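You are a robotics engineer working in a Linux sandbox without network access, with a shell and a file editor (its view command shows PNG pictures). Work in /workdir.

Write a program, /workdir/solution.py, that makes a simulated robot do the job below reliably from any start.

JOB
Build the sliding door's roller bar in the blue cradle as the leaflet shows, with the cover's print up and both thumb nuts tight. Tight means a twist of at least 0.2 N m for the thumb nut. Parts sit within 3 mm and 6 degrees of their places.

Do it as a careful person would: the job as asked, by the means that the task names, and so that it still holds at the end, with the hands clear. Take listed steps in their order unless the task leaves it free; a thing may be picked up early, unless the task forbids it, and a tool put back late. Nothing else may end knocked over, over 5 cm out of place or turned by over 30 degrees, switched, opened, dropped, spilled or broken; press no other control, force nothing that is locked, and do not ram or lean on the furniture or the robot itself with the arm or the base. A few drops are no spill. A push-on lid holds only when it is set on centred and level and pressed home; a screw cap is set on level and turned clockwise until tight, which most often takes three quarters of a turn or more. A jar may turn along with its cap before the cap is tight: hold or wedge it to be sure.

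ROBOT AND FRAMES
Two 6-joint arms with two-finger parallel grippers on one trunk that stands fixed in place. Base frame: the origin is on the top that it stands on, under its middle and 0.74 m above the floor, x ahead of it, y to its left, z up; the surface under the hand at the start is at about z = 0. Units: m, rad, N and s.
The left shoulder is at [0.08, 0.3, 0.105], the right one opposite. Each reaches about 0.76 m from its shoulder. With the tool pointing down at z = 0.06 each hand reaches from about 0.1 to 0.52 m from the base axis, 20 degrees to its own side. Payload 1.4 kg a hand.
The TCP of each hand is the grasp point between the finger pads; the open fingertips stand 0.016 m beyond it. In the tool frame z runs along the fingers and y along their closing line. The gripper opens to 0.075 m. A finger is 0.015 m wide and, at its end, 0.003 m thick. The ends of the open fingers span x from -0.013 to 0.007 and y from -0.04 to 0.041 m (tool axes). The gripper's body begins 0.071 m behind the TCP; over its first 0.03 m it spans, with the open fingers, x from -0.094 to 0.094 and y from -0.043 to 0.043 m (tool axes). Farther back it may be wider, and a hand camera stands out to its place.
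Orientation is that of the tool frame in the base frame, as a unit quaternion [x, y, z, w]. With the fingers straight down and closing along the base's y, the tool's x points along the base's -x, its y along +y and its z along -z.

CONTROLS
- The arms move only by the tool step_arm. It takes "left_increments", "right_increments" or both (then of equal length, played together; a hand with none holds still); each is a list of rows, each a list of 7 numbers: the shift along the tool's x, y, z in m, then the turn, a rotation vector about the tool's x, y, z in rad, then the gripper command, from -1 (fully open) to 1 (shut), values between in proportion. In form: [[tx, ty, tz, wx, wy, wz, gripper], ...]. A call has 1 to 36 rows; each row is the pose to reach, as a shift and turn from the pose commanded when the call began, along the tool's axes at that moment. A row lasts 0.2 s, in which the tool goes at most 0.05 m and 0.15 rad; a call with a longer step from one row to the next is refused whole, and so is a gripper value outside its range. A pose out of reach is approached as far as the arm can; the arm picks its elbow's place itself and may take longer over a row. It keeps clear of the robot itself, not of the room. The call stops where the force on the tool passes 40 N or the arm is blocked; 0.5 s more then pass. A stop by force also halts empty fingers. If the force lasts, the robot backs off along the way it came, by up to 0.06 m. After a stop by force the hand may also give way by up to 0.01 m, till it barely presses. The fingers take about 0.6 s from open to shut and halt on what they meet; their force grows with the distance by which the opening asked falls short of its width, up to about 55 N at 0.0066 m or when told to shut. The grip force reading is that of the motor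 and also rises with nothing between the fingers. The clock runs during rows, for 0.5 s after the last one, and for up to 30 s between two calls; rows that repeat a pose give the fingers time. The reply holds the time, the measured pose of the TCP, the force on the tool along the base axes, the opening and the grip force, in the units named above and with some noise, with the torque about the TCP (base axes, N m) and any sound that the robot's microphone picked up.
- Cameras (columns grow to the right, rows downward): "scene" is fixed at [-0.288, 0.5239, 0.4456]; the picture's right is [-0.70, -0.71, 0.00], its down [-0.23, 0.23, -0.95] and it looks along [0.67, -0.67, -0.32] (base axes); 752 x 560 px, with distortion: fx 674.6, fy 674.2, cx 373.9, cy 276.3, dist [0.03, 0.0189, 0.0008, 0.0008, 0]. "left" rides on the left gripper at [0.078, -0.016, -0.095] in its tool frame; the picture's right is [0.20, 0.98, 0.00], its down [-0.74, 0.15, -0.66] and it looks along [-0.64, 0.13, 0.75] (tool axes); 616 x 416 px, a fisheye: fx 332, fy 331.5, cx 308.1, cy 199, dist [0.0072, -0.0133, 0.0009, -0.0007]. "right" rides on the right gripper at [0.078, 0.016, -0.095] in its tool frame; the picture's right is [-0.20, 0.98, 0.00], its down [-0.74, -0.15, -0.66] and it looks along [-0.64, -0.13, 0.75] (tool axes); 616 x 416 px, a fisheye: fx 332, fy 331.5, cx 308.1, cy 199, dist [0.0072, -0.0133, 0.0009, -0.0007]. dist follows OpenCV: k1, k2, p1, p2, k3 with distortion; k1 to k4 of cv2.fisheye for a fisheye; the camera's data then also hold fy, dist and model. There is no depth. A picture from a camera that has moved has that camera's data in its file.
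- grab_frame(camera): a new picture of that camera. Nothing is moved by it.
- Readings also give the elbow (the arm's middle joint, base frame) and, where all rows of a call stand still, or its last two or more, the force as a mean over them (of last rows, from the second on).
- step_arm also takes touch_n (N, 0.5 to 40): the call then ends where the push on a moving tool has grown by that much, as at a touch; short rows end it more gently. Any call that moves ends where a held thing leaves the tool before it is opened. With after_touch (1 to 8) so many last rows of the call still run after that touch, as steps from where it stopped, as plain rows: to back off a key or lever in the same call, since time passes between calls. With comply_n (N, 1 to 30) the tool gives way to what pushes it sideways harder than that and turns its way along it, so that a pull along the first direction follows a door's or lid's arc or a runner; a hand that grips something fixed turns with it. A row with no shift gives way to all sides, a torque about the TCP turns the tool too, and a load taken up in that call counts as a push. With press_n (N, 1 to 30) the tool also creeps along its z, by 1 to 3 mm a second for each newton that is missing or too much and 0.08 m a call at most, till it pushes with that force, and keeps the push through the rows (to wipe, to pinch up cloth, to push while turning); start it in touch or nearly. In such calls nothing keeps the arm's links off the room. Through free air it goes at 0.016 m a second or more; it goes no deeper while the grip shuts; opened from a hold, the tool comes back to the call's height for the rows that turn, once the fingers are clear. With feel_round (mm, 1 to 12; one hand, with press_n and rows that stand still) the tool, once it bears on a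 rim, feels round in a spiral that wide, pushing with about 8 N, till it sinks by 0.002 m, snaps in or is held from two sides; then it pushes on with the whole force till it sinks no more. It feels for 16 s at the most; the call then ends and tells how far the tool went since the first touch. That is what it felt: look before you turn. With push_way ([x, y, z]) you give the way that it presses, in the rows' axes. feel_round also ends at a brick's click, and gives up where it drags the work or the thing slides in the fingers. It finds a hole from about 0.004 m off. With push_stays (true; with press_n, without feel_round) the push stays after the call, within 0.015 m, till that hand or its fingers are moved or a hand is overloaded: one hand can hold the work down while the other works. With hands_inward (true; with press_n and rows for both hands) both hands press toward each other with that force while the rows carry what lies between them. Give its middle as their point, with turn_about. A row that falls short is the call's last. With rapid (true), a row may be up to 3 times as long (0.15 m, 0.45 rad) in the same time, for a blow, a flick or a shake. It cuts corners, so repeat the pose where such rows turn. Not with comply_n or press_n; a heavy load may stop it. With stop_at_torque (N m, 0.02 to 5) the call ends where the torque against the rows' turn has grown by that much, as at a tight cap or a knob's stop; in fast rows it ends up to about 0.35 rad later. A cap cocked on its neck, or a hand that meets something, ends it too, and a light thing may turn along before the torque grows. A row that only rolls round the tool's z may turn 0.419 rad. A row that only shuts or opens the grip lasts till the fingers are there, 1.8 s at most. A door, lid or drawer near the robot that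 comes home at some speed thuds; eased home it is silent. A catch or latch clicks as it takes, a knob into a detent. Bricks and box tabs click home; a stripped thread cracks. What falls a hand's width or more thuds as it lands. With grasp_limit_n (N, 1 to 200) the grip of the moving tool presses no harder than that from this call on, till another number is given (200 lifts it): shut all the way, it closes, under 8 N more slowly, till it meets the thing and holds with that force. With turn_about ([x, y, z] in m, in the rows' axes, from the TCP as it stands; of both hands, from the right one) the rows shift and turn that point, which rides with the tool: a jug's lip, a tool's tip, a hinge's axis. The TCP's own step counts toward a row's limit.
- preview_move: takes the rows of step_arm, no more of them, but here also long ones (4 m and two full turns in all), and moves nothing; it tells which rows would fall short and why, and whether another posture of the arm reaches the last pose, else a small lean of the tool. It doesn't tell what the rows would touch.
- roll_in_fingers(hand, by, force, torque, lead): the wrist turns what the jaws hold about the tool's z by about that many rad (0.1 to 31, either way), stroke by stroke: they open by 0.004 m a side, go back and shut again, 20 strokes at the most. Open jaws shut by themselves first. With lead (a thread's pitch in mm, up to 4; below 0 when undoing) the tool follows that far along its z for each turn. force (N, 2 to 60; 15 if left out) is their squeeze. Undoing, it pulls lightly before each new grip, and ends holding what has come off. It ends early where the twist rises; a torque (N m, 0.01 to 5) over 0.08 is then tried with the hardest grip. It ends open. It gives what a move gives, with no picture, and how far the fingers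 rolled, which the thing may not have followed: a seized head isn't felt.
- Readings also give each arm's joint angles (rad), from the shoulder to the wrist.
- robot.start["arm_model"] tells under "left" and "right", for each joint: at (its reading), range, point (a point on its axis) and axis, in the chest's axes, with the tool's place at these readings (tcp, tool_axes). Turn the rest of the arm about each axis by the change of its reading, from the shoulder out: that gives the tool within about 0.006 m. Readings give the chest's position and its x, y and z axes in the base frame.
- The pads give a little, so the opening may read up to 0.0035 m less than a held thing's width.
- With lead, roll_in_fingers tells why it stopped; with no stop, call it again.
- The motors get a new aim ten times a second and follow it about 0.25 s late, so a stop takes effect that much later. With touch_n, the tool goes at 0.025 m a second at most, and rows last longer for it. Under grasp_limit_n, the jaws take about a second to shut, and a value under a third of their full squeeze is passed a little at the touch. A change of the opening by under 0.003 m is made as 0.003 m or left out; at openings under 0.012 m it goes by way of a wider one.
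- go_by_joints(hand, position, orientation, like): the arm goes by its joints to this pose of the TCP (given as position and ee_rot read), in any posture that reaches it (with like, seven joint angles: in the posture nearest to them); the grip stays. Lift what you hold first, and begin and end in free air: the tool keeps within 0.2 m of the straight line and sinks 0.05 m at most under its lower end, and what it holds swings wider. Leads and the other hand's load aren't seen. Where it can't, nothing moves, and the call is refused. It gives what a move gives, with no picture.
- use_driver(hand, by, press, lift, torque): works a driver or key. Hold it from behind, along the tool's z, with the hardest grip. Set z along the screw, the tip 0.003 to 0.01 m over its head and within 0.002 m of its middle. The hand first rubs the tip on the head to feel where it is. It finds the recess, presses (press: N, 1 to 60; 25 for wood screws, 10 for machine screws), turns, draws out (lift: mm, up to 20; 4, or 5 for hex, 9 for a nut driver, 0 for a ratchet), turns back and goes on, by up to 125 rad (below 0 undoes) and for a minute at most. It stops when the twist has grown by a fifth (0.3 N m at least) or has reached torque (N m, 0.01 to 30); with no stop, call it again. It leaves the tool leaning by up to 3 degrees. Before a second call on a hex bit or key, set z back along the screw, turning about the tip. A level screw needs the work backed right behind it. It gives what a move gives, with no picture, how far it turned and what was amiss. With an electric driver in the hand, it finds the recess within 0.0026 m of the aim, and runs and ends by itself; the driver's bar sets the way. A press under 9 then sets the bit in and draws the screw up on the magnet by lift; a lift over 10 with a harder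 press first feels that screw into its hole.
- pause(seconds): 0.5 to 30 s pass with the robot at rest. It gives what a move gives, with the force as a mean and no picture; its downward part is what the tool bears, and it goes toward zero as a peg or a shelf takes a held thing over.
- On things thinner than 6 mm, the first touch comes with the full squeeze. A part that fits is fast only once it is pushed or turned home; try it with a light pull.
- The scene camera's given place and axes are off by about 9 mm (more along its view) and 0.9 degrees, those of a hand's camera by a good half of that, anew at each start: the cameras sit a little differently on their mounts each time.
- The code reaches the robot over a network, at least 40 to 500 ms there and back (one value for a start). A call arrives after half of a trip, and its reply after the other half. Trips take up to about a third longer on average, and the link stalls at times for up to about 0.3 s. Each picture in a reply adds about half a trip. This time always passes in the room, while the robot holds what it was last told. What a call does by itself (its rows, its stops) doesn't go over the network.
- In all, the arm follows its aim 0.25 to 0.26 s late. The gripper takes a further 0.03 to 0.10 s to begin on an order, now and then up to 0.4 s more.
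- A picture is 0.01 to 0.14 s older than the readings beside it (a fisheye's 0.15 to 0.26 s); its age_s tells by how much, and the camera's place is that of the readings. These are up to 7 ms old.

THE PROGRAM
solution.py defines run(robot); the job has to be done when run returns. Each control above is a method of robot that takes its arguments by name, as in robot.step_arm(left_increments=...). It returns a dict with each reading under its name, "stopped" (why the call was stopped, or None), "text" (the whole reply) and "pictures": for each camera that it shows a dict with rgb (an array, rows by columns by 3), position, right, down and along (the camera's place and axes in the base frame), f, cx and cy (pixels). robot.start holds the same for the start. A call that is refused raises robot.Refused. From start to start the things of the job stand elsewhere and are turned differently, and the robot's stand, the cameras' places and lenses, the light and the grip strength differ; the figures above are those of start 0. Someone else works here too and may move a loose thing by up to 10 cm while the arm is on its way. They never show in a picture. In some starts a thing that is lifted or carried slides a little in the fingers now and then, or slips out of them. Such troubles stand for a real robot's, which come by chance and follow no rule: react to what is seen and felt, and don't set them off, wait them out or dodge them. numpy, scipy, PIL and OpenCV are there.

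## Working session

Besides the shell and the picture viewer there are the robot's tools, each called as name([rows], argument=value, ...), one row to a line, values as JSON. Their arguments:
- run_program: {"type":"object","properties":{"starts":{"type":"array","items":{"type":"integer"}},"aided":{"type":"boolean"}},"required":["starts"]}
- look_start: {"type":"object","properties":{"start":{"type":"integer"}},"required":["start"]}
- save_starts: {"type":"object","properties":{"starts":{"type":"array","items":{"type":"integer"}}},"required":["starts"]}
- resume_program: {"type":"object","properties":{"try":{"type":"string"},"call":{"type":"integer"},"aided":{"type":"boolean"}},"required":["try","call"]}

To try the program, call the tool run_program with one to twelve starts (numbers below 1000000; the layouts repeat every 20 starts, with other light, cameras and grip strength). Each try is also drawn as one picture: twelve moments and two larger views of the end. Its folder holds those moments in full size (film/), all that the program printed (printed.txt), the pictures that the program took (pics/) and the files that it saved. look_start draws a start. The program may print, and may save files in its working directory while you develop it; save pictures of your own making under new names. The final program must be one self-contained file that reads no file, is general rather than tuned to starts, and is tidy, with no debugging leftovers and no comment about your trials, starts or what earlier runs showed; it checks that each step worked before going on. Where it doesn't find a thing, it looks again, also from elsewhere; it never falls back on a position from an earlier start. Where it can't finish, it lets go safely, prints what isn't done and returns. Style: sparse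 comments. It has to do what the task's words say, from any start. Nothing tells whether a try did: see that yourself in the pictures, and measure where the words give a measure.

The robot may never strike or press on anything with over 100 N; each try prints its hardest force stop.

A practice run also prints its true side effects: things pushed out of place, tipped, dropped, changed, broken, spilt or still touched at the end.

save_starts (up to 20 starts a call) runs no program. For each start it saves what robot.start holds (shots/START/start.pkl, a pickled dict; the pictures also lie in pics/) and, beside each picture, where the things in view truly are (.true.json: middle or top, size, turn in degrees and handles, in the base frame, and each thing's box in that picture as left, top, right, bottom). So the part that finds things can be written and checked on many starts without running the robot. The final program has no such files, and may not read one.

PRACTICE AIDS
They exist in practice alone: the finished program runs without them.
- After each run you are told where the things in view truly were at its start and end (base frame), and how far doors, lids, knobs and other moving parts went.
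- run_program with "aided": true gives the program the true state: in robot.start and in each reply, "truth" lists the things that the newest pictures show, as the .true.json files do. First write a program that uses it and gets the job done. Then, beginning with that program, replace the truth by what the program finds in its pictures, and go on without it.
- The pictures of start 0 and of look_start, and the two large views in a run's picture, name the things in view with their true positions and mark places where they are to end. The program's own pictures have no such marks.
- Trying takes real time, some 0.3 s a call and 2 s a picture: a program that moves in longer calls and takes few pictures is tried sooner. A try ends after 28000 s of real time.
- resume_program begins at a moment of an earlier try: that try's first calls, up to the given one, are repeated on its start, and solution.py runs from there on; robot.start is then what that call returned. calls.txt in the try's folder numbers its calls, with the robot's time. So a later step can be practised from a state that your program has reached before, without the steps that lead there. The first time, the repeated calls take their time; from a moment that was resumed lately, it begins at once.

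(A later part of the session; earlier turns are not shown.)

```bash
cd /workdir && cat src/e_arm.py src/f_world.py
```

```text
# ---------------------------------------------------------------- arms

# An arm's errors: its stand, joint zeros, give under friction, sag under weight, play, camera mount.
STAND, ZERO, GIVE, SAG, PLAY, MOUNT = (slice(k, k + 6) for k in range(0, 36, 6))
ERROR_MEAN = np.r_[0, 0, 0, 0, -0.011, 0, np.zeros(6), 0.42, 0, 0, 0.05, 0.2, 0.1, 0, 0, 0, 0.01, 0.012, np.zeros(13)]
ERROR_SPREAD = np.r_[[0.004] * 3, [0.007] * 3, 0.025, 0.012, 0.012, [0.045] * 3, 0.15, 0.08, 0.08, 0.1, 0.15, 0.3,
                     0, 0.001, 0.001, 0.004, 0.004, 0, [0.0012] * 3, [0.0025] * 3, 0.0035, 0.0035, 0.007, [0.006] * 3]
LAGS = np.array([[-7, -24, -19, -12, -8, -9], [7, 16, 14, 12, 10, 9]]) * 0.001
OPEN = 0.075


class Arm:
    """Readings, commanded posture and estimated errors of one arm."""

    def __init__(self, start, side):
        self.side, self.inward = side, -1 if side == "left" else 1
        self.chain = Chain(start["arm_model"][side], np.array(start["chest position"]))
        self.errors, self.at, self.table = ERROR_MEAN.copy(), None, None
        self.grip, self.held, self.park = -1.0, None, None
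        self.lags, self.ways = LAGS.copy(), np.ones(6, int)
        self.read(start)
        self.aim = self.noted = self.q
        picture = start["pictures"][side]
        axes = Rotation.from_matrix(np.array([picture[key] for key in ("right", "down", "along")]).T).as_matrix()
        self.camera = inv(self.chain.tool(self.q)) @ frame(picture["position"], axes)

    def read(self, reply):
        q = np.array(reply[self.side + "_joint angles"])[ACTIVE]
        tool, slope = self.chain.tool(q), self.chain.jacobian(q)[:3]
        miss = (reply[self.side + "_position"] - tool[:3, 3]) @ tool[:3, :3]
        self.q = q + slope.T @ np.linalg.solve(slope @ slope.T + 0.01 * np.eye(3), miss)
        self.width = reply[self.side + "_grip_width"]
        self.force = np.array(reply[self.side + "_wrist_force"])

    def mount(self):
        return self.camera @ nudge(self.errors[MOUNT])

    def stand(self):
        return frame(self.chain.foot) @ nudge(self.errors[STAND]) @ frame(-self.chain.foot)

    def bending(self, q, slack=0.0):
        e = self.errors
        return e[ZERO] + e[GIVE] * slack + e[SAG] * self.chain.weight(q) + e[PLAY]

    def hand_at(self, q, slack=0.0):
        """Where the tool truly is at these joint readings."""
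        return self.stand() @ self.chain.tool(q + self.bending(q, slack))

    def hand(self):
        return self.hand_at(self.q, self.q - self.aim)

    def posture(self, hand, slack=0.0):
        """Joint readings at which the tool truly has this pose."""
        q = self.chain.solve(inv(self.stand()) @ hand)
        return q - self.bending(q - self.errors[ZERO], slack)

    def slope(self, q, slack):
        """How the true tool pose follows the errors."""
        joints = self.chain.jacobian(q + self.bending(q, slack))
        stand = adjoint(inv(self.hand_at(q, slack)) @ frame(self.chain.foot))
        return np.hstack([stand, joints, joints * slack, joints * self.chain.weight(q), joints, np.zeros((6, 6))])


# ---------------------------------------------------------------- what is known

UPRIGHT = np.array([0, 0, 0.1 * MM, 0.002, 0.002, 0])
KINDS_OF = {colour: [kind for kind in SMALL if SHAPES[kind].colour == colour]
            for colour in (BRASS, ORANGE, RED, BLACK, GREY)}


class Thing:
    """Its pose is in the base frame or, while an arm holds it, in that arm's tool frame."""

    def __init__(self, kind, pose, shape=None, holder=None):
        self.kind, self.pose, self.shape, self.holder = kind, pose, shape or SHAPES[kind], holder
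        self.at, self.fitted, self.sightings, self.nearest = None, False, 0, np.inf
        self.setbacks = collections.Counter()

    def placed(self):
        return self.holder.hand() @ self.pose if self.holder else self.pose

    def turn_at(self, goal):
        """The turn, of those that leave its shape the same, that takes the goal nearest to its pose."""
        yaw, step = yaw_of(inv(goal) @ self.placed()), 2 * np.pi / (self.shape.turns or 1e6)
        return flat(0, 0, 0, step * round(yaw / step))

    def miss(self, goal):
        return offset(inv(goal @ self.turn_at(goal)) @ self.placed())


class Estimate:
    """One Kalman filter over both arms' errors and the poses of all things."""

    def __init__(self, arms):
        self.arms, self.things = arms, []
        self.cov = np.diag(np.tile(ERROR_SPREAD, 2) ** 2)
        for k, arm in enumerate(arms):
            arm.at = np.arange(36) + 36 * k

    def all(self, *kinds):
        return [thing for thing in self.things if thing.kind in kinds]

    def add(self, thing, spread):
        thing.at = len(self.cov) + np.arange(6)
        self.things.append(thing)
        self.cov = np.pad(self.cov, (0, 6))
        self.loosen(thing, spread)
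        return thing

    def forget(self, thing):
        self.cov = np.delete(np.delete(self.cov, thing.at, 0), thing.at, 1)
        self.things.remove(thing)
        for k, other in enumerate(self.things):
            other.at = 72 + 6 * k + np.arange(6)

    def loosen(self, thing, spread):
        """The spread is along and about the thing's axes, or the tool's if it is held."""
        axes = np.kron(np.eye(2), thing.pose[:3, :3].T if thing.holder else np.eye(3)) * spread
        self.cov[np.ix_(thing.at, thing.at)] += axes @ axes.T

    def shift(self, change):
        for arm in self.arms:
            arm.errors = arm.errors + change[arm.at]
        for thing in self.things:
            thing.pose = thing.pose @ nudge(change[thing.at])

    def update(self, measure, rounds):
        """Iterated update; measure(round) yields (slope, information, gradient) for each piece of evidence."""
        total = np.zeros(len(self.cov))
        for setting in rounds:
            information, gradient = np.zeros_like(self.cov), np.zeros_like(total)
            for slope, weight, pull in measure(setting):
                used = np.nonzero(slope.any(0))[0]
                information[np.ix_(used, used)] += slope[:, used].T @ weight @ slope[:, used]
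                gradient += slope.T @ pull
            system = np.eye(len(total)) + self.cov @ information
            step = -np.linalg.solve(system, self.cov @ gradient + total)
            self.shift(step)
            total += step
        self.cov = np.linalg.solve(system, self.cov)
        self.cov = (self.cov + self.cov.T) / 2

    def travelled(self, arm, q):
        """The joints' play is less and less the same as the arm moves on."""
        keep, at = 0.98 * np.exp(-norm(q - arm.noted) / 0.5), arm.at[PLAY]
        arm.errors[PLAY] *= keep
        arm.noted = q
        self.cov[at] *= keep
        self.cov[:, at] *= keep
        self.cov[at, at] += (1 - keep ** 2) * ERROR_SPREAD[PLAY] ** 2

    def hand_over(self, thing, arm, taken):
        """Moves a thing's pose from the base frame into the tool frame, or back."""
        self.travelled(arm, arm.q)
        within = inv(arm.hand()) @ thing.pose if taken else thing.pose
        link = np.eye(len(self.cov))
        link[np.ix_(thing.at, arm.at)] = adjoint(inv(within)) @ arm.slope(arm.q, arm.q - arm.aim) * (-1 if taken else 1)
        self.cov = link @ self.cov @ link.T
        thing.pose, thing.holder, arm.held = (within, arm, thing) if taken else (arm.hand() @ within, None, None)

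    def squeeze(self, thing, grip):
        """The fingers centre what they hold and square it to themselves."""
        centre, across = apply(grip, PAD), grip[:3, 1]
        if not thing.shape.turns:
            across = unit(thing.pose[1, :3] * [1, 1, 0])
        self.loosen(thing, [0.3 * MM, 5 * MM, 0.2 * MM, 0.05, 0.01, 0.1])

        def measure(_):
            axes, slope = thing.pose[:3, :3], np.zeros((3, len(self.cov)))
            slope[0, thing.at] = np.r_[axes[1], -axes[1] @ skew(centre)]
            slope[1:, thing.at[3:]] = -axes[::2] @ skew(across)
            weight = np.diag(np.array([0.15 * MM, 0.01, 0.01]) ** -2)
            yield slope, weight, weight @ np.r_[apply(thing.pose, centre)[1], axes[::2] @ across]

        self.update(measure, range(2))

    def tie(self, thing, base, seat, spread):
        """Takes in that a thing sits at this place on its base."""
        slope = np.zeros((6, len(self.cov)))
        slope[:, thing.at], slope[:, base.at] = np.eye(6), -adjoint(inv(seat))
        weight = np.diag(np.r_[np.ones(5), thing.shape.turns > 0] / np.square(spread))
        self.update(lambda _: [(slope, weight, weight @ offset(inv(base.pose @ seat) @ thing.pose))], range(3))

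    def sights(self, view, things):
        """Each thing's pose in the camera's frame, and how that follows the state."""
        arm, mount = view.arm, view.arm.mount()
        view.pose = arm.hand_at(view.q, view.slack) @ mount
        moving = adjoint(inv(mount)) @ arm.slope(view.q, view.slack)
        for thing in things:
            pose = inv(mount if thing.holder else view.pose) @ thing.pose
            slope, back = np.zeros((6, len(self.cov))), -adjoint(inv(pose))
            if not thing.holder:
                slope[:, arm.at] = back @ moving
            slope[:, arm.at[MOUNT]] = back
            if thing.at is not None:
                slope[:, thing.at] = np.eye(6)
            yield pose, slope

    def spots(self, view, things):
        """The things' middles in the picture, and how those follow the state."""
        pixels, slopes = np.zeros((len(things), 2)), np.zeros((len(things), 2, len(self.cov)))
        for k, (pose, slope) in enumerate(self.sights(view, things)):
            pixel, local = view.slope(pose, things[k].shape.middle[None])
            pixels[k], slopes[k] = pixel[0], local[0] @ slope
        return pixels, slopes

    def pair(self, view, blobs):
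        """The largest set of (thing, blob) pairs that agree with one camera pose."""
        things = [t for t in self.all(*SMALL) if not t.holder]
        pixels, slopes = self.spots(view, things)
        areas = [view.outline(t.shape, view.sees(t.pose)).area for t in things]
        options = np.array([(i, j) for i, t in enumerate(things) for j, b in enumerate(blobs)
                            if b.colour == t.shape.colour and 0.68 < b.area / areas[i] < 1.4
                            and norm(b.middle - pixels[i]) < 120]).reshape(-1, 2)
        if not len(options):
            return []
        slopes = slopes[options[:, 0]].reshape(2 * len(options), -1)
        noise = np.repeat([1.0 + 0.06 * blobs[j].area ** 0.5 for j in options[:, 1]], 2)
        start = np.array([blobs[j].middle - pixels[i] for i, j in options]), slopes @ self.cov @ slopes.T
        rows = np.arange(len(noise)).reshape(-1, 2)
        best = 0, []
        for first in range(len(options)):
            miss, spread = start[0], start[1] + np.diag(noise ** 2)
            free, chosen, score = np.ones(len(options), bool), [], 0
            while free.any():
                own = inv(spread[rows[:, :, None], rows[:, None]] + 1e-6 * np.eye(2))
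                cost = np.where(free, np.einsum("ni,nij,nj->n", miss, own, miss), np.inf)
                k = cost.argmin() if chosen else first
                if cost[k] > 13:
                    break
                gain = spread[:, rows[k]] @ own[k]
                miss, spread = miss - (gain @ miss[k]).reshape(-1, 2), spread - gain @ spread[rows[k]]
                free &= (options != options[k]).all(1)
                chosen.append(k)
                score += 16 - cost[k]
            best = max(best, (score, chosen))
        return [(things[i], blobs[j]) for i, j in options[best[1]]]

    def centre_on(self, view, pairs):
        def measure(_):
            for (_, blob), pixel, slope in zip(pairs, *self.spots(view, [thing for thing, _ in pairs])):
                weight = (1.0 + 0.06 * blob.area ** 0.5) ** -2
                yield slope, weight * np.eye(2), weight * (pixel - blob.middle)

        self.update(measure, range(2))
        list(self.sights(view, []))

    def blockers(self, view):
        things = [t for t in self.things if t.holder in (None, view.arm)]
        return view.gripper() + [(t.shape, pose) for t, (pose, _) in zip(things, self.sights(view, things))]

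    @staticmethod
    def in_sight(view, shape, pose, points, blockers):
        """Which of a shape's points are in the picture and not behind something else."""
        seen = apply(pose, points)
        pixels = view.project(seen)
        clear = (pixels > 4).all(1) & (pixels < view.corner - 4).all(1)
        for other, place in blockers:
            middle = apply(place, other.middle)
            near = clear & (norm(np.cross(unit(seen), middle)) < other.radius + 2 * MM)
            if near.any() and not (other is shape and np.allclose(place, pose, atol=1e-4)):
                back = inv(place)
                targets = apply(back, seen[near])
                within = other.entry(back[:3, 3], targets, 0.7 * MM)
                clear[near] = (within > 1 - 1.5 * MM / norm(seen[near]))
        return clear

    def visible_edges(self, view, shape, pose, blockers):
        index, outline = shape.edges(inv(pose)[:3, 3])
        clear = self.in_sight(view, shape, pose, shape.points[index], blockers)
        clear &= norm(np.cross(unit(apply(pose, shape.points[index])), shape.along[index] @ pose[:3, :3].T)) > 0.3
        return index[clear], outline[clear]

    @staticmethod
    def match(view, image, shape, pose, index, reach):
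        """For edge points: the miss in pixels, its slope, the contrast, and the sign of an outward miss."""
        pixels, slope = view.slope(pose, shape.points[index])
        normals = unit((slope[..., :3] @ shape.along[index][..., None])[..., 0])[:, ::-1] * [1, -1]
        miss, contrast = view.find_edges(image, pixels, normals, reach)
        slope = (normals[..., None] * slope).sum(1)
        return -miss, slope, contrast, normals, np.sign((slope[:, :3] * (shape.one + shape.two)[index]).sum(1))

    def trace(self, view, things, reaches):
        """Fits the things' edges to the picture. Gives for each the share of its outline that was found."""
        image, edges, found = view.rgb.astype(np.float32), {}, {}

        def measure(reach):
            if reach in (reaches[0], reaches[-2]):
                blockers = self.blockers(view)
                for thing, (pose, _) in zip(things, self.sights(view, things)):
                    edges[thing] = self.visible_edges(view, thing.shape, pose, blockers)
            for thing, (pose, chain) in zip(things, self.sights(view, things)):
                index, outline = edges[thing]
                if reach > 2 or thing.kind == "finger":
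                    index, outline = index[outline], outline[outline]
                if outline.sum() < 8:
                    continue
                miss, slope, contrast, normals, outward = self.match(view, image, thing.shape, pose, index, reach)
                found[thing] = ((abs(miss) < 1) & (contrast > 2))[outline].mean()
                weight = np.clip((contrast - 1.5) / 5, 0, 1) / (1 + (miss / (0.3 * reach)) ** 2) ** 2 / 0.5 ** 2
                if reach <= 2 and found[thing] < 0.4:
                    continue
                # All edges of a thing share a small shift and a swelling.
                slope = np.c_[slope, normals, outward * outline]
                full = slope.T @ (np.c_[slope, miss] * weight[:, None])
                full[6:, 6:9] += np.diag(np.array([0.2, 0.2, 0.3]) ** -2)
                full = full[:6] - full[:6, 6:9] @ np.linalg.solve(full[6:, 6:9], full[6:])
                yield chain, full[:, :6], full[:, 9]

        self.update(measure, reaches)
        list(self.sights(view, []))
        return found

    def refind(self, view, thing, poses, spread):
        """Fits a thing afresh from each of these poses and keeps the best. Gives the share of its outline."""
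        trial, fits, before = copy.copy(self), [], thing.pose
        for thing.pose in poses:
            trial.cov = np.zeros_like(self.cov)
            trial.loosen(thing, spread)
            fits.append((trial.trace(view, [thing], [14, 9, 5, 3, 2, 1.5]).get(thing, 0), thing.pose))
        share, thing.pose = max(fits, key=lambda fit: fit[0])
        if share < 0.5:
            thing.pose = before
            return share
        self.loosen(thing, spread)
        return self.trace(view, [thing], [3, 2, 1.5]).get(thing, 0)

    def fit_mount(self, views):
        """Finds the camera's place on the hand from the fingers, which stay dark in all pictures."""
        view = copy.copy(views[0])
        lightest = np.max([v.rgb.mean(2) for v in views], 0)
        dark = np.percentile(lightest[view.hidden()], 15)
        view.rgb = np.dstack([3 * np.clip(lightest, dark + 20, dark + 80)] * 3)
        fingers = [Thing("finger", frame(Y * side * view.width / 2), shape, view.arm) for side, shape in FINGERS.items()]
        return self.trace(view, fingers, [30, 30, 24, 18, 12, 8, 5, 3, 2, 1.5])
```

```bash
cd /workdir && cat src/g_scene.py src/h_room.py
```

```text
CELL = 5 * MM
CELLS = grid(np.arange(-0.3, 1.0, CELL), np.arange(-0.9, 0.9, CELL), [0.0]).reshape(260, 360, 3)
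LOOSE = np.array([0.05, 0.05, 0.1 * MM, 0.002, 0.002, 0.3])
TRACE = [8, 5, 3, 2, 1.5]


def cell_of(points):
    index = np.clip((points[..., :2] - CELLS[0, 0, :2]) / CELL + 0.5, 0, np.array(CELLS.shape[:2]) - 1).astype(int)
    return index[..., 0], index[..., 1]


def spread_out(cells, by):
    size = 2 * round(by / CELL) + 1
    return cv2.dilate(cells.astype(np.float32), cv2.getStructuringElement(cv2.MORPH_ELLIPSE, (size, size)))


class Scene(Estimate):
    """Finds things in pictures, and keeps a map of what the ground looked like."""

    def __init__(self, arms):
        super().__init__(arms)
        self.views, self.lens = [], {}
        self.votes = np.zeros(CELLS.shape[:2] + (HIDDEN,), np.float32)
        self.trodden = np.any([norm(CELLS - at) < 0.16 for at in (0, *[arm.chain.foot for arm in arms])], 0)

    def identify(self, view, blob):
        best = 0.0, None, None
        for kind in KINDS_OF[blob.colour]:
            shape = SHAPES[kind]
            for yaw in np.arange(0, 360 / shape.turns, 12) * DEG if shape.turns else [0]:
                pose = flat(*view.ground(blob.middle, shape.middle[2]) - spin(Z, yaw) @ shape.middle, yaw)
                fit = blob.overlap(view.outline(shape, view.sees(pose)))
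                if fit > best[0]:
                    best = fit, kind, pose
        return best

    def register(self, view):
        self.travelled(view.arm, view.q)
        pairs = self.pair(view, view.blobs)
        self.centre_on(view, pairs)
        for thing, _ in pairs:
            thing.sightings += 1
        return pairs

    def discover(self, view, pairs):
        """Adds the things that are new, or that this picture shows to be other than was thought."""
        known = {blob: thing for thing, blob in pairs}
        for blob in view.blobs:
            fit, kind, pose = self.identify(view, blob) if blob.bare > 0.4 else (0, None, None)
            if fit < 0.74 or view.range(pose) > 0.65:
                continue
            if blob in known and fit < 0.07 + blob.overlap(view.outline(known[blob].shape, view.sees(known[blob].pose))):
                continue
            alike = [t for t in self.all(*KINDS_OF[blob.colour]) if t.holder in (None, view.arm)]
            rivals = [t for t, pixel in zip(alike, self.spots(view, alike)[0])
                      if norm(pixel - blob.middle) < 0.9 * blob.area ** 0.5]
            covered = [(t.shape, view.sees(t.pose)) for t in self.all(*LONG) if not t.holder]
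            if self.in_sight(view, SHAPES[kind], view.sees(pose), SHAPES[kind].face, covered).mean() < 0.7:
                continue
            if not any(t.fitted or t.holder or t.nearest < 0.7 * view.range(pose) for t in rivals):
                for rival in rivals:
                    self.forget(rival)
                thing = self.add(Thing(kind, pose), LOOSE * [1, 1, 1, 1, 1, SHAPES[kind].turns > 0])
                thing.nearest = view.range(pose)
                self.centre_on(view, [(thing, blob)])

    def doubt(self, view, thing):
        """How many pixels a thing may lie off its expected place in the picture."""
        (pose, chain), = self.sights(view, [thing])
        local = view.slope(pose, thing.shape.face[:8])[1].reshape(-1, 6) @ chain
        return np.sqrt(((local @ self.cov) * local).sum(1).mean())

    def refine(self, view):
        near = [t for t in self.things if t.holder is view.arm or not t.holder
                and view.range(t.pose) < 0.33 + 2 * t.shape.radius and self.doubt(view, t) < 12
                and (view.colour_at(apply(view.sees(t.pose), t.shape.face)) != HIDDEN).any()]
        found = self.trace(view, near, TRACE)
        for thing in [t for t, share in found.items() if share > 0.75 and not t.holder]:
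            thing.nearest = min(thing.nearest, view.range(thing.pose))
        return found

    def lose(self, thing):
        """Forgets a thing that isn't where it was, and marks the ground around as worth another look."""
        self.votes[norm(CELLS - thing.pose[:3, 3] * [1, 1, 0]) < 0.11 + thing.shape.radius] *= 0.1
        self.views = self.views if thing.kind in SMALL else []
        self.forget(thing)

    def drop_vanished(self, view):
        blockers = self.blockers(view)
        for thing in [t for t in self.things if not (t.holder or t.fitted) and view.range(t.pose) < 0.5]:
            pose = view.sees(thing.pose)
            colours = view.colour_at(apply(pose, thing.shape.face))
            colours = colours[self.in_sight(view, thing.shape, pose, thing.shape.face, blockers) & (colours != HIDDEN)]
            small = min(thing.shape.size[:2]) * view.focal[0] / view.range(thing.pose) < 3 * self.doubt(view, thing)
            if len(colours) > 0.4 * len(thing.shape.face) and (colours == TABLE).mean() > 0.6 and not small:
                self.lose(thing)

    def absorb(self, view):
        self.discover(view, self.register(view))
        found = self.refine(view)
        self.drop_vanished(view)
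        self.vote(view)
        return found

    def settle_in(self, views):
        """Takes in the first pictures, beginning with those that overlap most."""
        for arm in self.arms:
            own = [view for view in views if view.arm is arm]
            self.fit_mount(own)
            tones = np.vstack([view.ground_tones() for view in own])
            arm.table = np.median(tones, 0)
            for spread in (2, 1, 1):
                arm.table = np.median(tones[(abs(tones - arm.table) < np.array([0.4, 0.05, 0.07]) * spread).all(1)], 0)
            for view in own:
                view.classify()
            self.lens[arm] = own[0]
        waiting = list(views)
        while waiting:
            view = max(waiting, key=lambda v: (len(self.pair(v, v.blobs)), sum(b.bare > 0.5 for b in v.blobs)))
            waiting.remove(view)
            self.discover(view, self.register(view))
        for view in views:
            self.absorb(view)

    def vote(self, view):
        """Notes each cell's colour on the map, leaving out the things that are known."""
        known = np.zeros_like(view.colours)
        for shape, pose in self.blockers(view):
            known |= view.silhouette(shape, pose)
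        view = copy.copy(view)
        colours, view.colours = view.colours, np.where(cv2.dilate(known, np.ones((7, 7))), HIDDEN, view.colours)
        seen = apply(inv(view.pose), CELLS)
        shown = np.where(norm(seen) < 0.7, view.colour_at(seen), HIDDEN)
        where = np.nonzero(shown != HIDDEN)
        self.votes[where] *= 0.85
        self.votes[(*where, shown[where])] += 1
        view.colours = colours
        self.views = self.views[-23:] + [view]

    def footprint(self, things, margin):
        cells = np.zeros(CELLS.shape[:2])
        for thing in things:
            cells[cell_of(apply(thing.pose, thing.shape.top))] = 1
        return spread_out(cells, margin) > 0

    def terrain(self):
        """Heights of what isn't known: wide patches of no table are taken as tall, narrow ones as low clutter."""
        table, total = self.votes[..., TABLE], self.votes.sum(2)
        self.trodden |= self.footprint([t for t in self.all(*LONG) if not t.holder], 0.025)
        depth = cv2.distanceTransform((~self.trodden & (table <= 0.4 * total)).astype(np.uint8), cv2.DIST_L2, 3) * CELL
        return 4 * np.maximum(depth - 0.02, 0), np.float32(0.016) * (total > 2 * table + 0.5)

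    def strips(self, shape):
        """Places on the map where a strip of this size and colour may lie, the likeliest first."""
        share = self.votes[..., shape.colour] / (self.votes.sum(2) + 0.2)
        cells = grid(*[np.arange(-40, 41) * CELL] * 2, [0.0]).reshape(81, 81, 3)
        yaws, scores, (length, width) = np.arange(0, 180, 5) * DEG, [], shape.size[:2]
        for yaw in yaws:
            x, y, _ = np.moveaxis(cells @ spin(Z, yaw), 2, 0)
            zones = [(abs(x) < length / 2) & (abs(y - off) < width / 3) for off in (0, width + 0.005, -width - 0.005)]
            inside, one, two = (cv2.filter2D(share, -1, zone / zone.sum()) for zone in zones)
            scores.append(inside - np.maximum(one, two))
        score, turn = np.max(scores, 0), np.argmax(scores, 0)
        peaks = np.argwhere((score == spread_out(score, 0.06)) & (score > 0.3))
        return [flat(*CELLS[i, j], yaws[turn[i, j]]) for i, j in sorted(peaks, key=lambda p: -score[tuple(p)])[:5]]

    def fit_strip(self, shape, pose, views, spread):
        """The pose near this one at which the thing's colour fills its outline and ends there."""
        half, top = shape.size[:2] / 2, shape.solids[0][:, 2].max()
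        rim = np.vstack([grid(np.linspace(-1, 1, 18), (-1, 1)), grid((-1, 1), np.linspace(-0.8, 0.8, 6))])
        outward = np.where(np.arange(len(rim))[:, None] < 36, [0, 1], [1, 0]) * rim
        inner, outer = (np.vstack([np.c_[rim * half + outward * gap * MM, np.full(len(rim), top - 2 * MM)] for gap in gaps])
                        for gaps in ((-2, -5, -12), (3, 6, 14)))
        random, mean, cov = np.random.default_rng(0), np.zeros(6), np.diag(spread ** 2)
        for _ in range(12):
            steps = random.multivariate_normal(mean, cov, 150)
            poses = pose @ frame(steps[:, :3], Rotation.from_rotvec(steps[:, 3:]).as_matrix())
            score = 100 * np.minimum(apply(poses, shape.solids[0])[..., 2].min(1) + 2 * MM, 0)
            for view in views:
                within, without = (view.colour_at(apply(view.sees(poses), points)) for points in (inner, outer))
                score += ((within == shape.colour).mean(1) - (within == TABLE).mean(1)
                          - (without == shape.colour).mean(1)) / len(views)
            best = steps[np.argsort(-score)[:20]]
            cov = 0.6 * (best - mean).T @ (best - mean) / 20 + 0.3 * cov
            mean = best.mean(0)
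        return pose @ nudge(mean), score.max()

    def detail(self, shape, pose, views):
        """How well the pins or holes show where this pose has them."""
        hits = []
        for view in views:
            seen = view.sees(pose)
            index = self.visible_edges(view, shape, seen, view.gripper())[0]
            index = index[(shape.solid[index] < 0) | (shape.points[index, 2] > 10 * MM)]
            if len(index):
                miss, _, contrast = self.match(view, view.rgb.astype(np.float32), shape, seen, index, 1.5)[:3]
                hits += list(np.clip(contrast / 8, 0, 1) * (abs(miss) < 1.2))
        return np.sum(hits) / (len(hits) + 30)

    def outlines(self, shape, spread):
        for pose in self.strips(shape):
            if any(t.shape.colour == shape.colour and norm((t.pose - pose)[:2, 3]) < 0.04 for t in self.all(*LONG)):
                continue
            pose = shifted(pose, Z * spread[2])
            shown = [(v.colour_at(apply(v.sees(pose), shape.face)) == shape.colour).mean() / v.range(pose)
                     for v in self.views]
            views = [self.views[k] for k in np.argsort(shown)[::-1][:6] if shown[k] > 0.3 * max(shown)]
            if len(views) > 1:
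                pose, score = self.fit_strip(shape, pose, views, np.array(spread))
                if score > 0.3:
                    yield [pose, pose @ flat(0, 0, 0, np.pi)], views

    def adopt(self, kind, pose, spread, views):
        """Adds a long thing if its edges show in the pictures."""
        thing, shares = self.add(Thing(kind, pose), spread), [0]
        for view in views[:4]:
            self.register(view)
            shares.append(self.refine(view).get(thing, 0))
        if max(shares) < 0.5:
            self.forget(thing)
        else:
            thing.fitted = kind == "cradle"
            self.votes[self.footprint([thing], 0.03), thing.shape.colour] = 0

    def find_long(self):
        if not self.all("cradle"):
            label = grid(np.arange(-45, 46, 5), (-35, -32, -29), [8]) * MM
            for poses, views in self.outlines(SHAPES["cradle"], [0.012, 0.006, 0, 0, 0, 0.03]):
                blue = [np.mean([v.colour_at(apply(v.sees(pose), label)) == BLUE for v in views])
                        - 0.2 * np.sign(pose[:3, 1] @ pose[:3, 3]) for pose in poses]
                self.adopt("cradle", poses[np.argmin(blue)], [0.005, 0.005, 0.1 * MM, 0.001, 0.0005, 0.02], views)
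                break
        if len(self.all("plate", "cover")) < 2:
            for poses, views in self.outlines(SHAPES["cover"], [0.02, 0.008, 0.01, 0.25, 0.04, 0.04]):
                holes = [self.detail(SHAPES["cover"], pose, views) for pose in poses]
                pose = poses[np.argmax(holes)]
                kind = "plate" if self.detail(SHAPES["plate"], pose, views) > 0.64 * max(holes) else "cover"
                if max(holes) > 1.6 * min(holes) + 0.04 and not self.all(kind):
                    self.adopt(kind, pose, [0.005, 0.004, 0.004, 0.08, 0.02, 0.02], views)


# ---------------------------------------------------------------- keeping clear

FINE = 2 * MM
FLOOR = tuple(round(n * CELL / FINE) for n in CELLS.shape[:2])


def lattice(x, y, z, step):
    return grid(*[np.linspace(a, b, round((b - a) / step) + 1) for a, b in (x, y, z)]) * MM


FINGER = FINGERS[1].points[(FINGERS[1].points[:, 2] > -0.025) | (np.arange(len(FINGERS[1].points)) % 3 == 0)]
BODY = np.vstack([lattice((-75, -5), (-45, 45), (-90, -71), 15), lattice((-70, -6), (-32, 32), (-270, -110), 32)])
BULK = np.vstack([BODY, lattice((-94, -94), (-40, 40), (-200, -80), 20), lattice((0, 104), (-31, 31), (-107, -107), 15),
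                  lattice((88, 88), (-31, 31), (-123, -91), 15)])


def finger_points(opening):
    half = FINGER + Y * np.asarray(opening)[..., None, None] / 2
    return np.concatenate([half, half * [1, -1, 1]], -2)


def fine_cell(points):
    index = np.clip((points[..., :2] - CELLS[0, 0, :2] + CELL / 2) / FINE, 0, np.array(FLOOR) - 1).astype(int)
    return index[..., 0], index[..., 1]


def widened(heights, by):
    size = 2 * round(by / FINE) + 1
    return cv2.dilate(heights, cv2.getStructuringElement(cv2.MORPH_ELLIPSE, (size, size)))


class Room:
    """Height maps of what one arm has to keep clear of, with three margins."""

    def __init__(self, scene, arm, without=(), parked=False):
        self.arm = arm
        other, = set(scene.arms) - {arm}
        q = other.park if parked else other.q
        links = other.chain.joints(q)[1]
        taken = np.zeros(CELLS.shape[:2])
        taken[cell_of(np.vstack([apply(other.hand_at(q), BULK), *np.linspace(links[1:-1], links[2:], 12)]))] = 0.6
        hard, clutter = scene.terrain()
        hard = np.maximum(hard, spread_out(taken, 0.035))
        for place, radius, height in (0, 0.06, 0.6), (other.chain.foot, 0.065, 0.2), (arm.chain.foot, 0.045, 0.08):
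            hard[norm(CELLS - place) < radius] = height
        hard, clutter = (cv2.resize(heights, FLOOR[::-1]) for heights in (hard, clutter))
        for thing in scene.things:
            if thing not in without and not thing.holder:
                points = apply(thing.pose, thing.shape.top)
                np.maximum.at(hard, fine_cell(points), points[:, 2].astype(np.float32))
        self.tight = widened(hard, 2 * MM)
        self.easy = widened(np.maximum(hard, clutter), 4 * MM)
        self.wide = widened(self.easy, 8 * MM)

    @staticmethod
    def gap(heights, poses, points):
        placed = apply(poses, points)
        return (placed[..., 2] - heights[fine_cell(placed)]).min(-1)

    def opening(self, hand, width):
        """How far the fingers may open about a thing, keeping as far from it as from its neighbours."""
        slacks = np.arange(5, 23) * MM
        blocked = self.gap(self.tight, hand, finger_points(width + slacks)) < 0
        return width + max(slacks[~np.maximum.accumulate(blocked)].max(initial=0) * 0.6, 5 * MM)

    def elbow_room(self, q):
        """How much nearer the hand may come to its own upper arm."""
        _, links, tools = self.arm.chain.joints(q)
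        points = np.vstack([BODY[::2], apply(self.arm.camera, -0.016 * Z)])
        points, upper = apply(tools, points) - links[:, 1:2], links[:, 2:3] - links[:, 1:2]
        share = np.clip((points * upper).sum(-1) / (upper * upper).sum(-1), 0, 1)
        return norm(points - share[..., None] * upper).min(-1) - 0.07

    def headroom(self, q, opening=None):
        """Least height of the hand and its load over the surroundings, for each posture."""
        arm = self.arm
        points = [BULK, finger_points(arm.width if opening is None else opening)[::2]]
        if arm.held:
            outline = np.vstack([arm.held.shape.points, arm.held.shape.face * [1, 1, 0]])
            drooping = outline - 0.08 * norm(outline)[:, None] * Z
            points.append(apply(arm.held.pose, drooping))
        return np.minimum(self.gap(self.wide, arm.hand_at(q), np.vstack(points)), 0.015 + 3 * self.elbow_room(q))

    def rate(self, poses, grips, widths, lift):
        """For each grip: the least cost of holding a thing so at one of these poses, and that tool pose."""
        arm, hands = self.arm, poses[:, None] @ grips
        outward = 0.01 * unit((poses[0, :3, 3] - arm.chain.foot) * [1, 1, 0])
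        q = arm.posture(np.array([shifted(hands, by) for by in (0, Z * (lift + 0.014), outward)]))
        margin = arm.chain.margin(q).min(0)
        costs, at = np.full(margin.shape, np.inf), np.nonzero(margin > 0.04)
        if len(at[0]):
            fingers, body = finger_points(widths[at[1]]), self.gap(self.easy, hands[at], BULK) - 3 * MM
            tight, easy = (np.minimum(self.gap(heights, hands[at], fingers), body) for heights in (self.tight, self.easy))
            above = self.gap(self.wide, shifted(hands[at], Z * lift), BULK)
            tight = np.min([tight, above, self.elbow_room(q[0][at]), self.elbow_room(q[1][at])], 0)
            costs[at] = (np.where(tight > 0, 0, np.inf) + 3 * np.clip(-easy / (4 * MM), 0, 1) + 0.1 / margin[at]
                         + 0.2 * q[0][at][:, 5] ** 2 + 0.15 * norm(q[0][at] - arm.q) ** 0.5)
        return costs.min(0), hands[costs.argmin(0), range(len(grips))]

    def lifted(self, q, by):
        chain = self.arm.chain
        tool = chain.tool(q)
        up = chain.solve(shifted(tool, Z * by))
        if np.isnan(up).any():
            up = q - np.eye(6)[1] * by / norm(tool[:3, 3] - chain.foot)
        return np.clip(up, *(chain.limits + [0.04, -0.04]).T)

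    def detours(self, start, goal):
        """Ways from one posture to another: ever higher, then drawn in, then at random."""
        chain, random = self.arm.chain, np.random.default_rng(0)
        heights = chain.tool(np.array([start, goal]))[:, 2, 3]
        tucked = chain.solve(frame(chain.foot + (0.22, 0, 0.14), DOWN))
        plain = [(pull, height, 0) for pull in (0, 0.5, 1) for height in np.arange(0, 0.15, 0.015)]
        for pull, height, stray in plain + list(np.c_[random.uniform(0, (0.7, 0.12), (400, 2)), np.linspace(0.3, 1, 400)]):
            ends = [self.lifted(q, max(heights.min() + height - z, 0)) for q, z in zip((start, goal), heights)]
            inner = np.array([q + pull * (tucked - q) * [0, 1, 1, 1, 1, 0] for q in ends])
            inner += stray * random.normal(0, (0.35, 0.15, 0.2, 0.2, 0, 0.8), (2, 6))
            yield np.array([start, ends[0], *np.clip(inner, *(chain.limits + [0.04, -0.04]).T), ends[1], goal])

    def route(self, goal, opening=None):
        """Postures that lead to the goal; None if there is no way."""
        start, chain = self.arm.q, self.arm.chain
        first, last = self.headroom(np.array([start, goal]), opening) - 2 * MM
        for corners in self.detours(start, goal) if last > -0.04 else ():
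            way = along(chain, corners, 0.008)
            gone = progress(chain, way)
            margin = np.minimum(first + 0.5 * np.maximum(gone - 0.02, 0), last + 0.5 * np.maximum(gone[-1] - gone - 0.02, 0))
            if all((self.headroom(way[::step], opening) >= np.minimum(margin[::step], 0.012)).all() for step in (8, 1)):
                return corners


def progress(chain, postures):
    """Way covered at each posture, in metres, with turns counted in."""
    tools = chain.tool(postures)
    steps = np.maximum(norm(np.diff(tools[:, :3, 3], axis=0)), 0.25 * norm(np.diff(postures, axis=0)))
    return np.r_[0, np.cumsum(steps + 1e-9)]


def along(chain, corners, step, ease=0.0):
    """Postures spaced along the way through the corners, closer at its ends if eased."""
    dense = np.vstack([np.linspace(corners[:-1], corners[1:], 8, axis=1).reshape(-1, 6)])
    way = progress(chain, dense)
    share = np.linspace(0, 1, int(way[-1] / step * (1 + ease / 2)) + 2 + int(3 * ease))
    share += ease * (share ** 2 * (3 - 2 * share) - share)
    return np.array([np.interp(share * way[-1], way, joint) for joint in dense.T]).T


# ---------------------------------------------------------------- grips

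PITCHES = np.array([-20, -10, 0, 10, 18, 25, 31, 36, 41, 45, 49]) * DEG
# Where a kind is held: x, y, turn of the closing line, width, height of the fingertips, cost.
HOLDS = {
    "bush": [(0, 0, 0, 14, 4, 0)],
    "wheel": [(0, 0, 0, 36, 1.8, 0)],
    "spacer": [(0, 0, 0, 14, 4, 0)],
    "nut": [(0, 0, 0, 26, 4.5, 0)],
    "buffer": [(0, 0, 0, 38, 4, 0), (0, 0, 90, 22, 4, 0)],
    "guide": [(0, 0, 90, 32, 4, 0), (0, -9, 0, 44, 3, 2)],
    "plate": [(0, 0, 0, 4, 6, 0), (0, 0, 90, 16, 6, 4)],
    "cover": [(x, 0, 0, 46, z, abs(x) / 12 + (z > 0)) for x in (0, -20, 20, -40, 40, -60, 60) for z in (-3, 0.9)],
}


class Grips:
    """All tool poses in which a kind may be held, in the thing's frame."""

    def __init__(self, kind):
        shape, rows = SHAPES[kind], []
        for x, y, turn, width, tips, cost in HOLDS[kind]:
            for yaw, pitch in grid((turn * DEG, (turn + 180) * DEG)[:1 + (shape.turns == 1)], PITCHES):
                axes = spin(Z, yaw) @ spin(Y, -pitch) @ DOWN
                place = np.array([x, y, 0]) * MM - axes @ PAD
                place[2] = tips * MM - (FINGER @ axes[2]).min()
                body = apply(frame(place, axes), BULK)
                above = (abs(body - shape.middle)[:, :2] < shape.size[:2] / 2).all(1)
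                if (body[above, 2] > shape.size[2] - 5 * MM).all():
                    rows.append((frame(place, axes), width * MM, pitch, cost))
        self.poses, self.widths, self.pitches, self.costs = map(np.array, zip(*rows))


GRIPS = {kind: Grips(kind) for kind in HOLDS}
```

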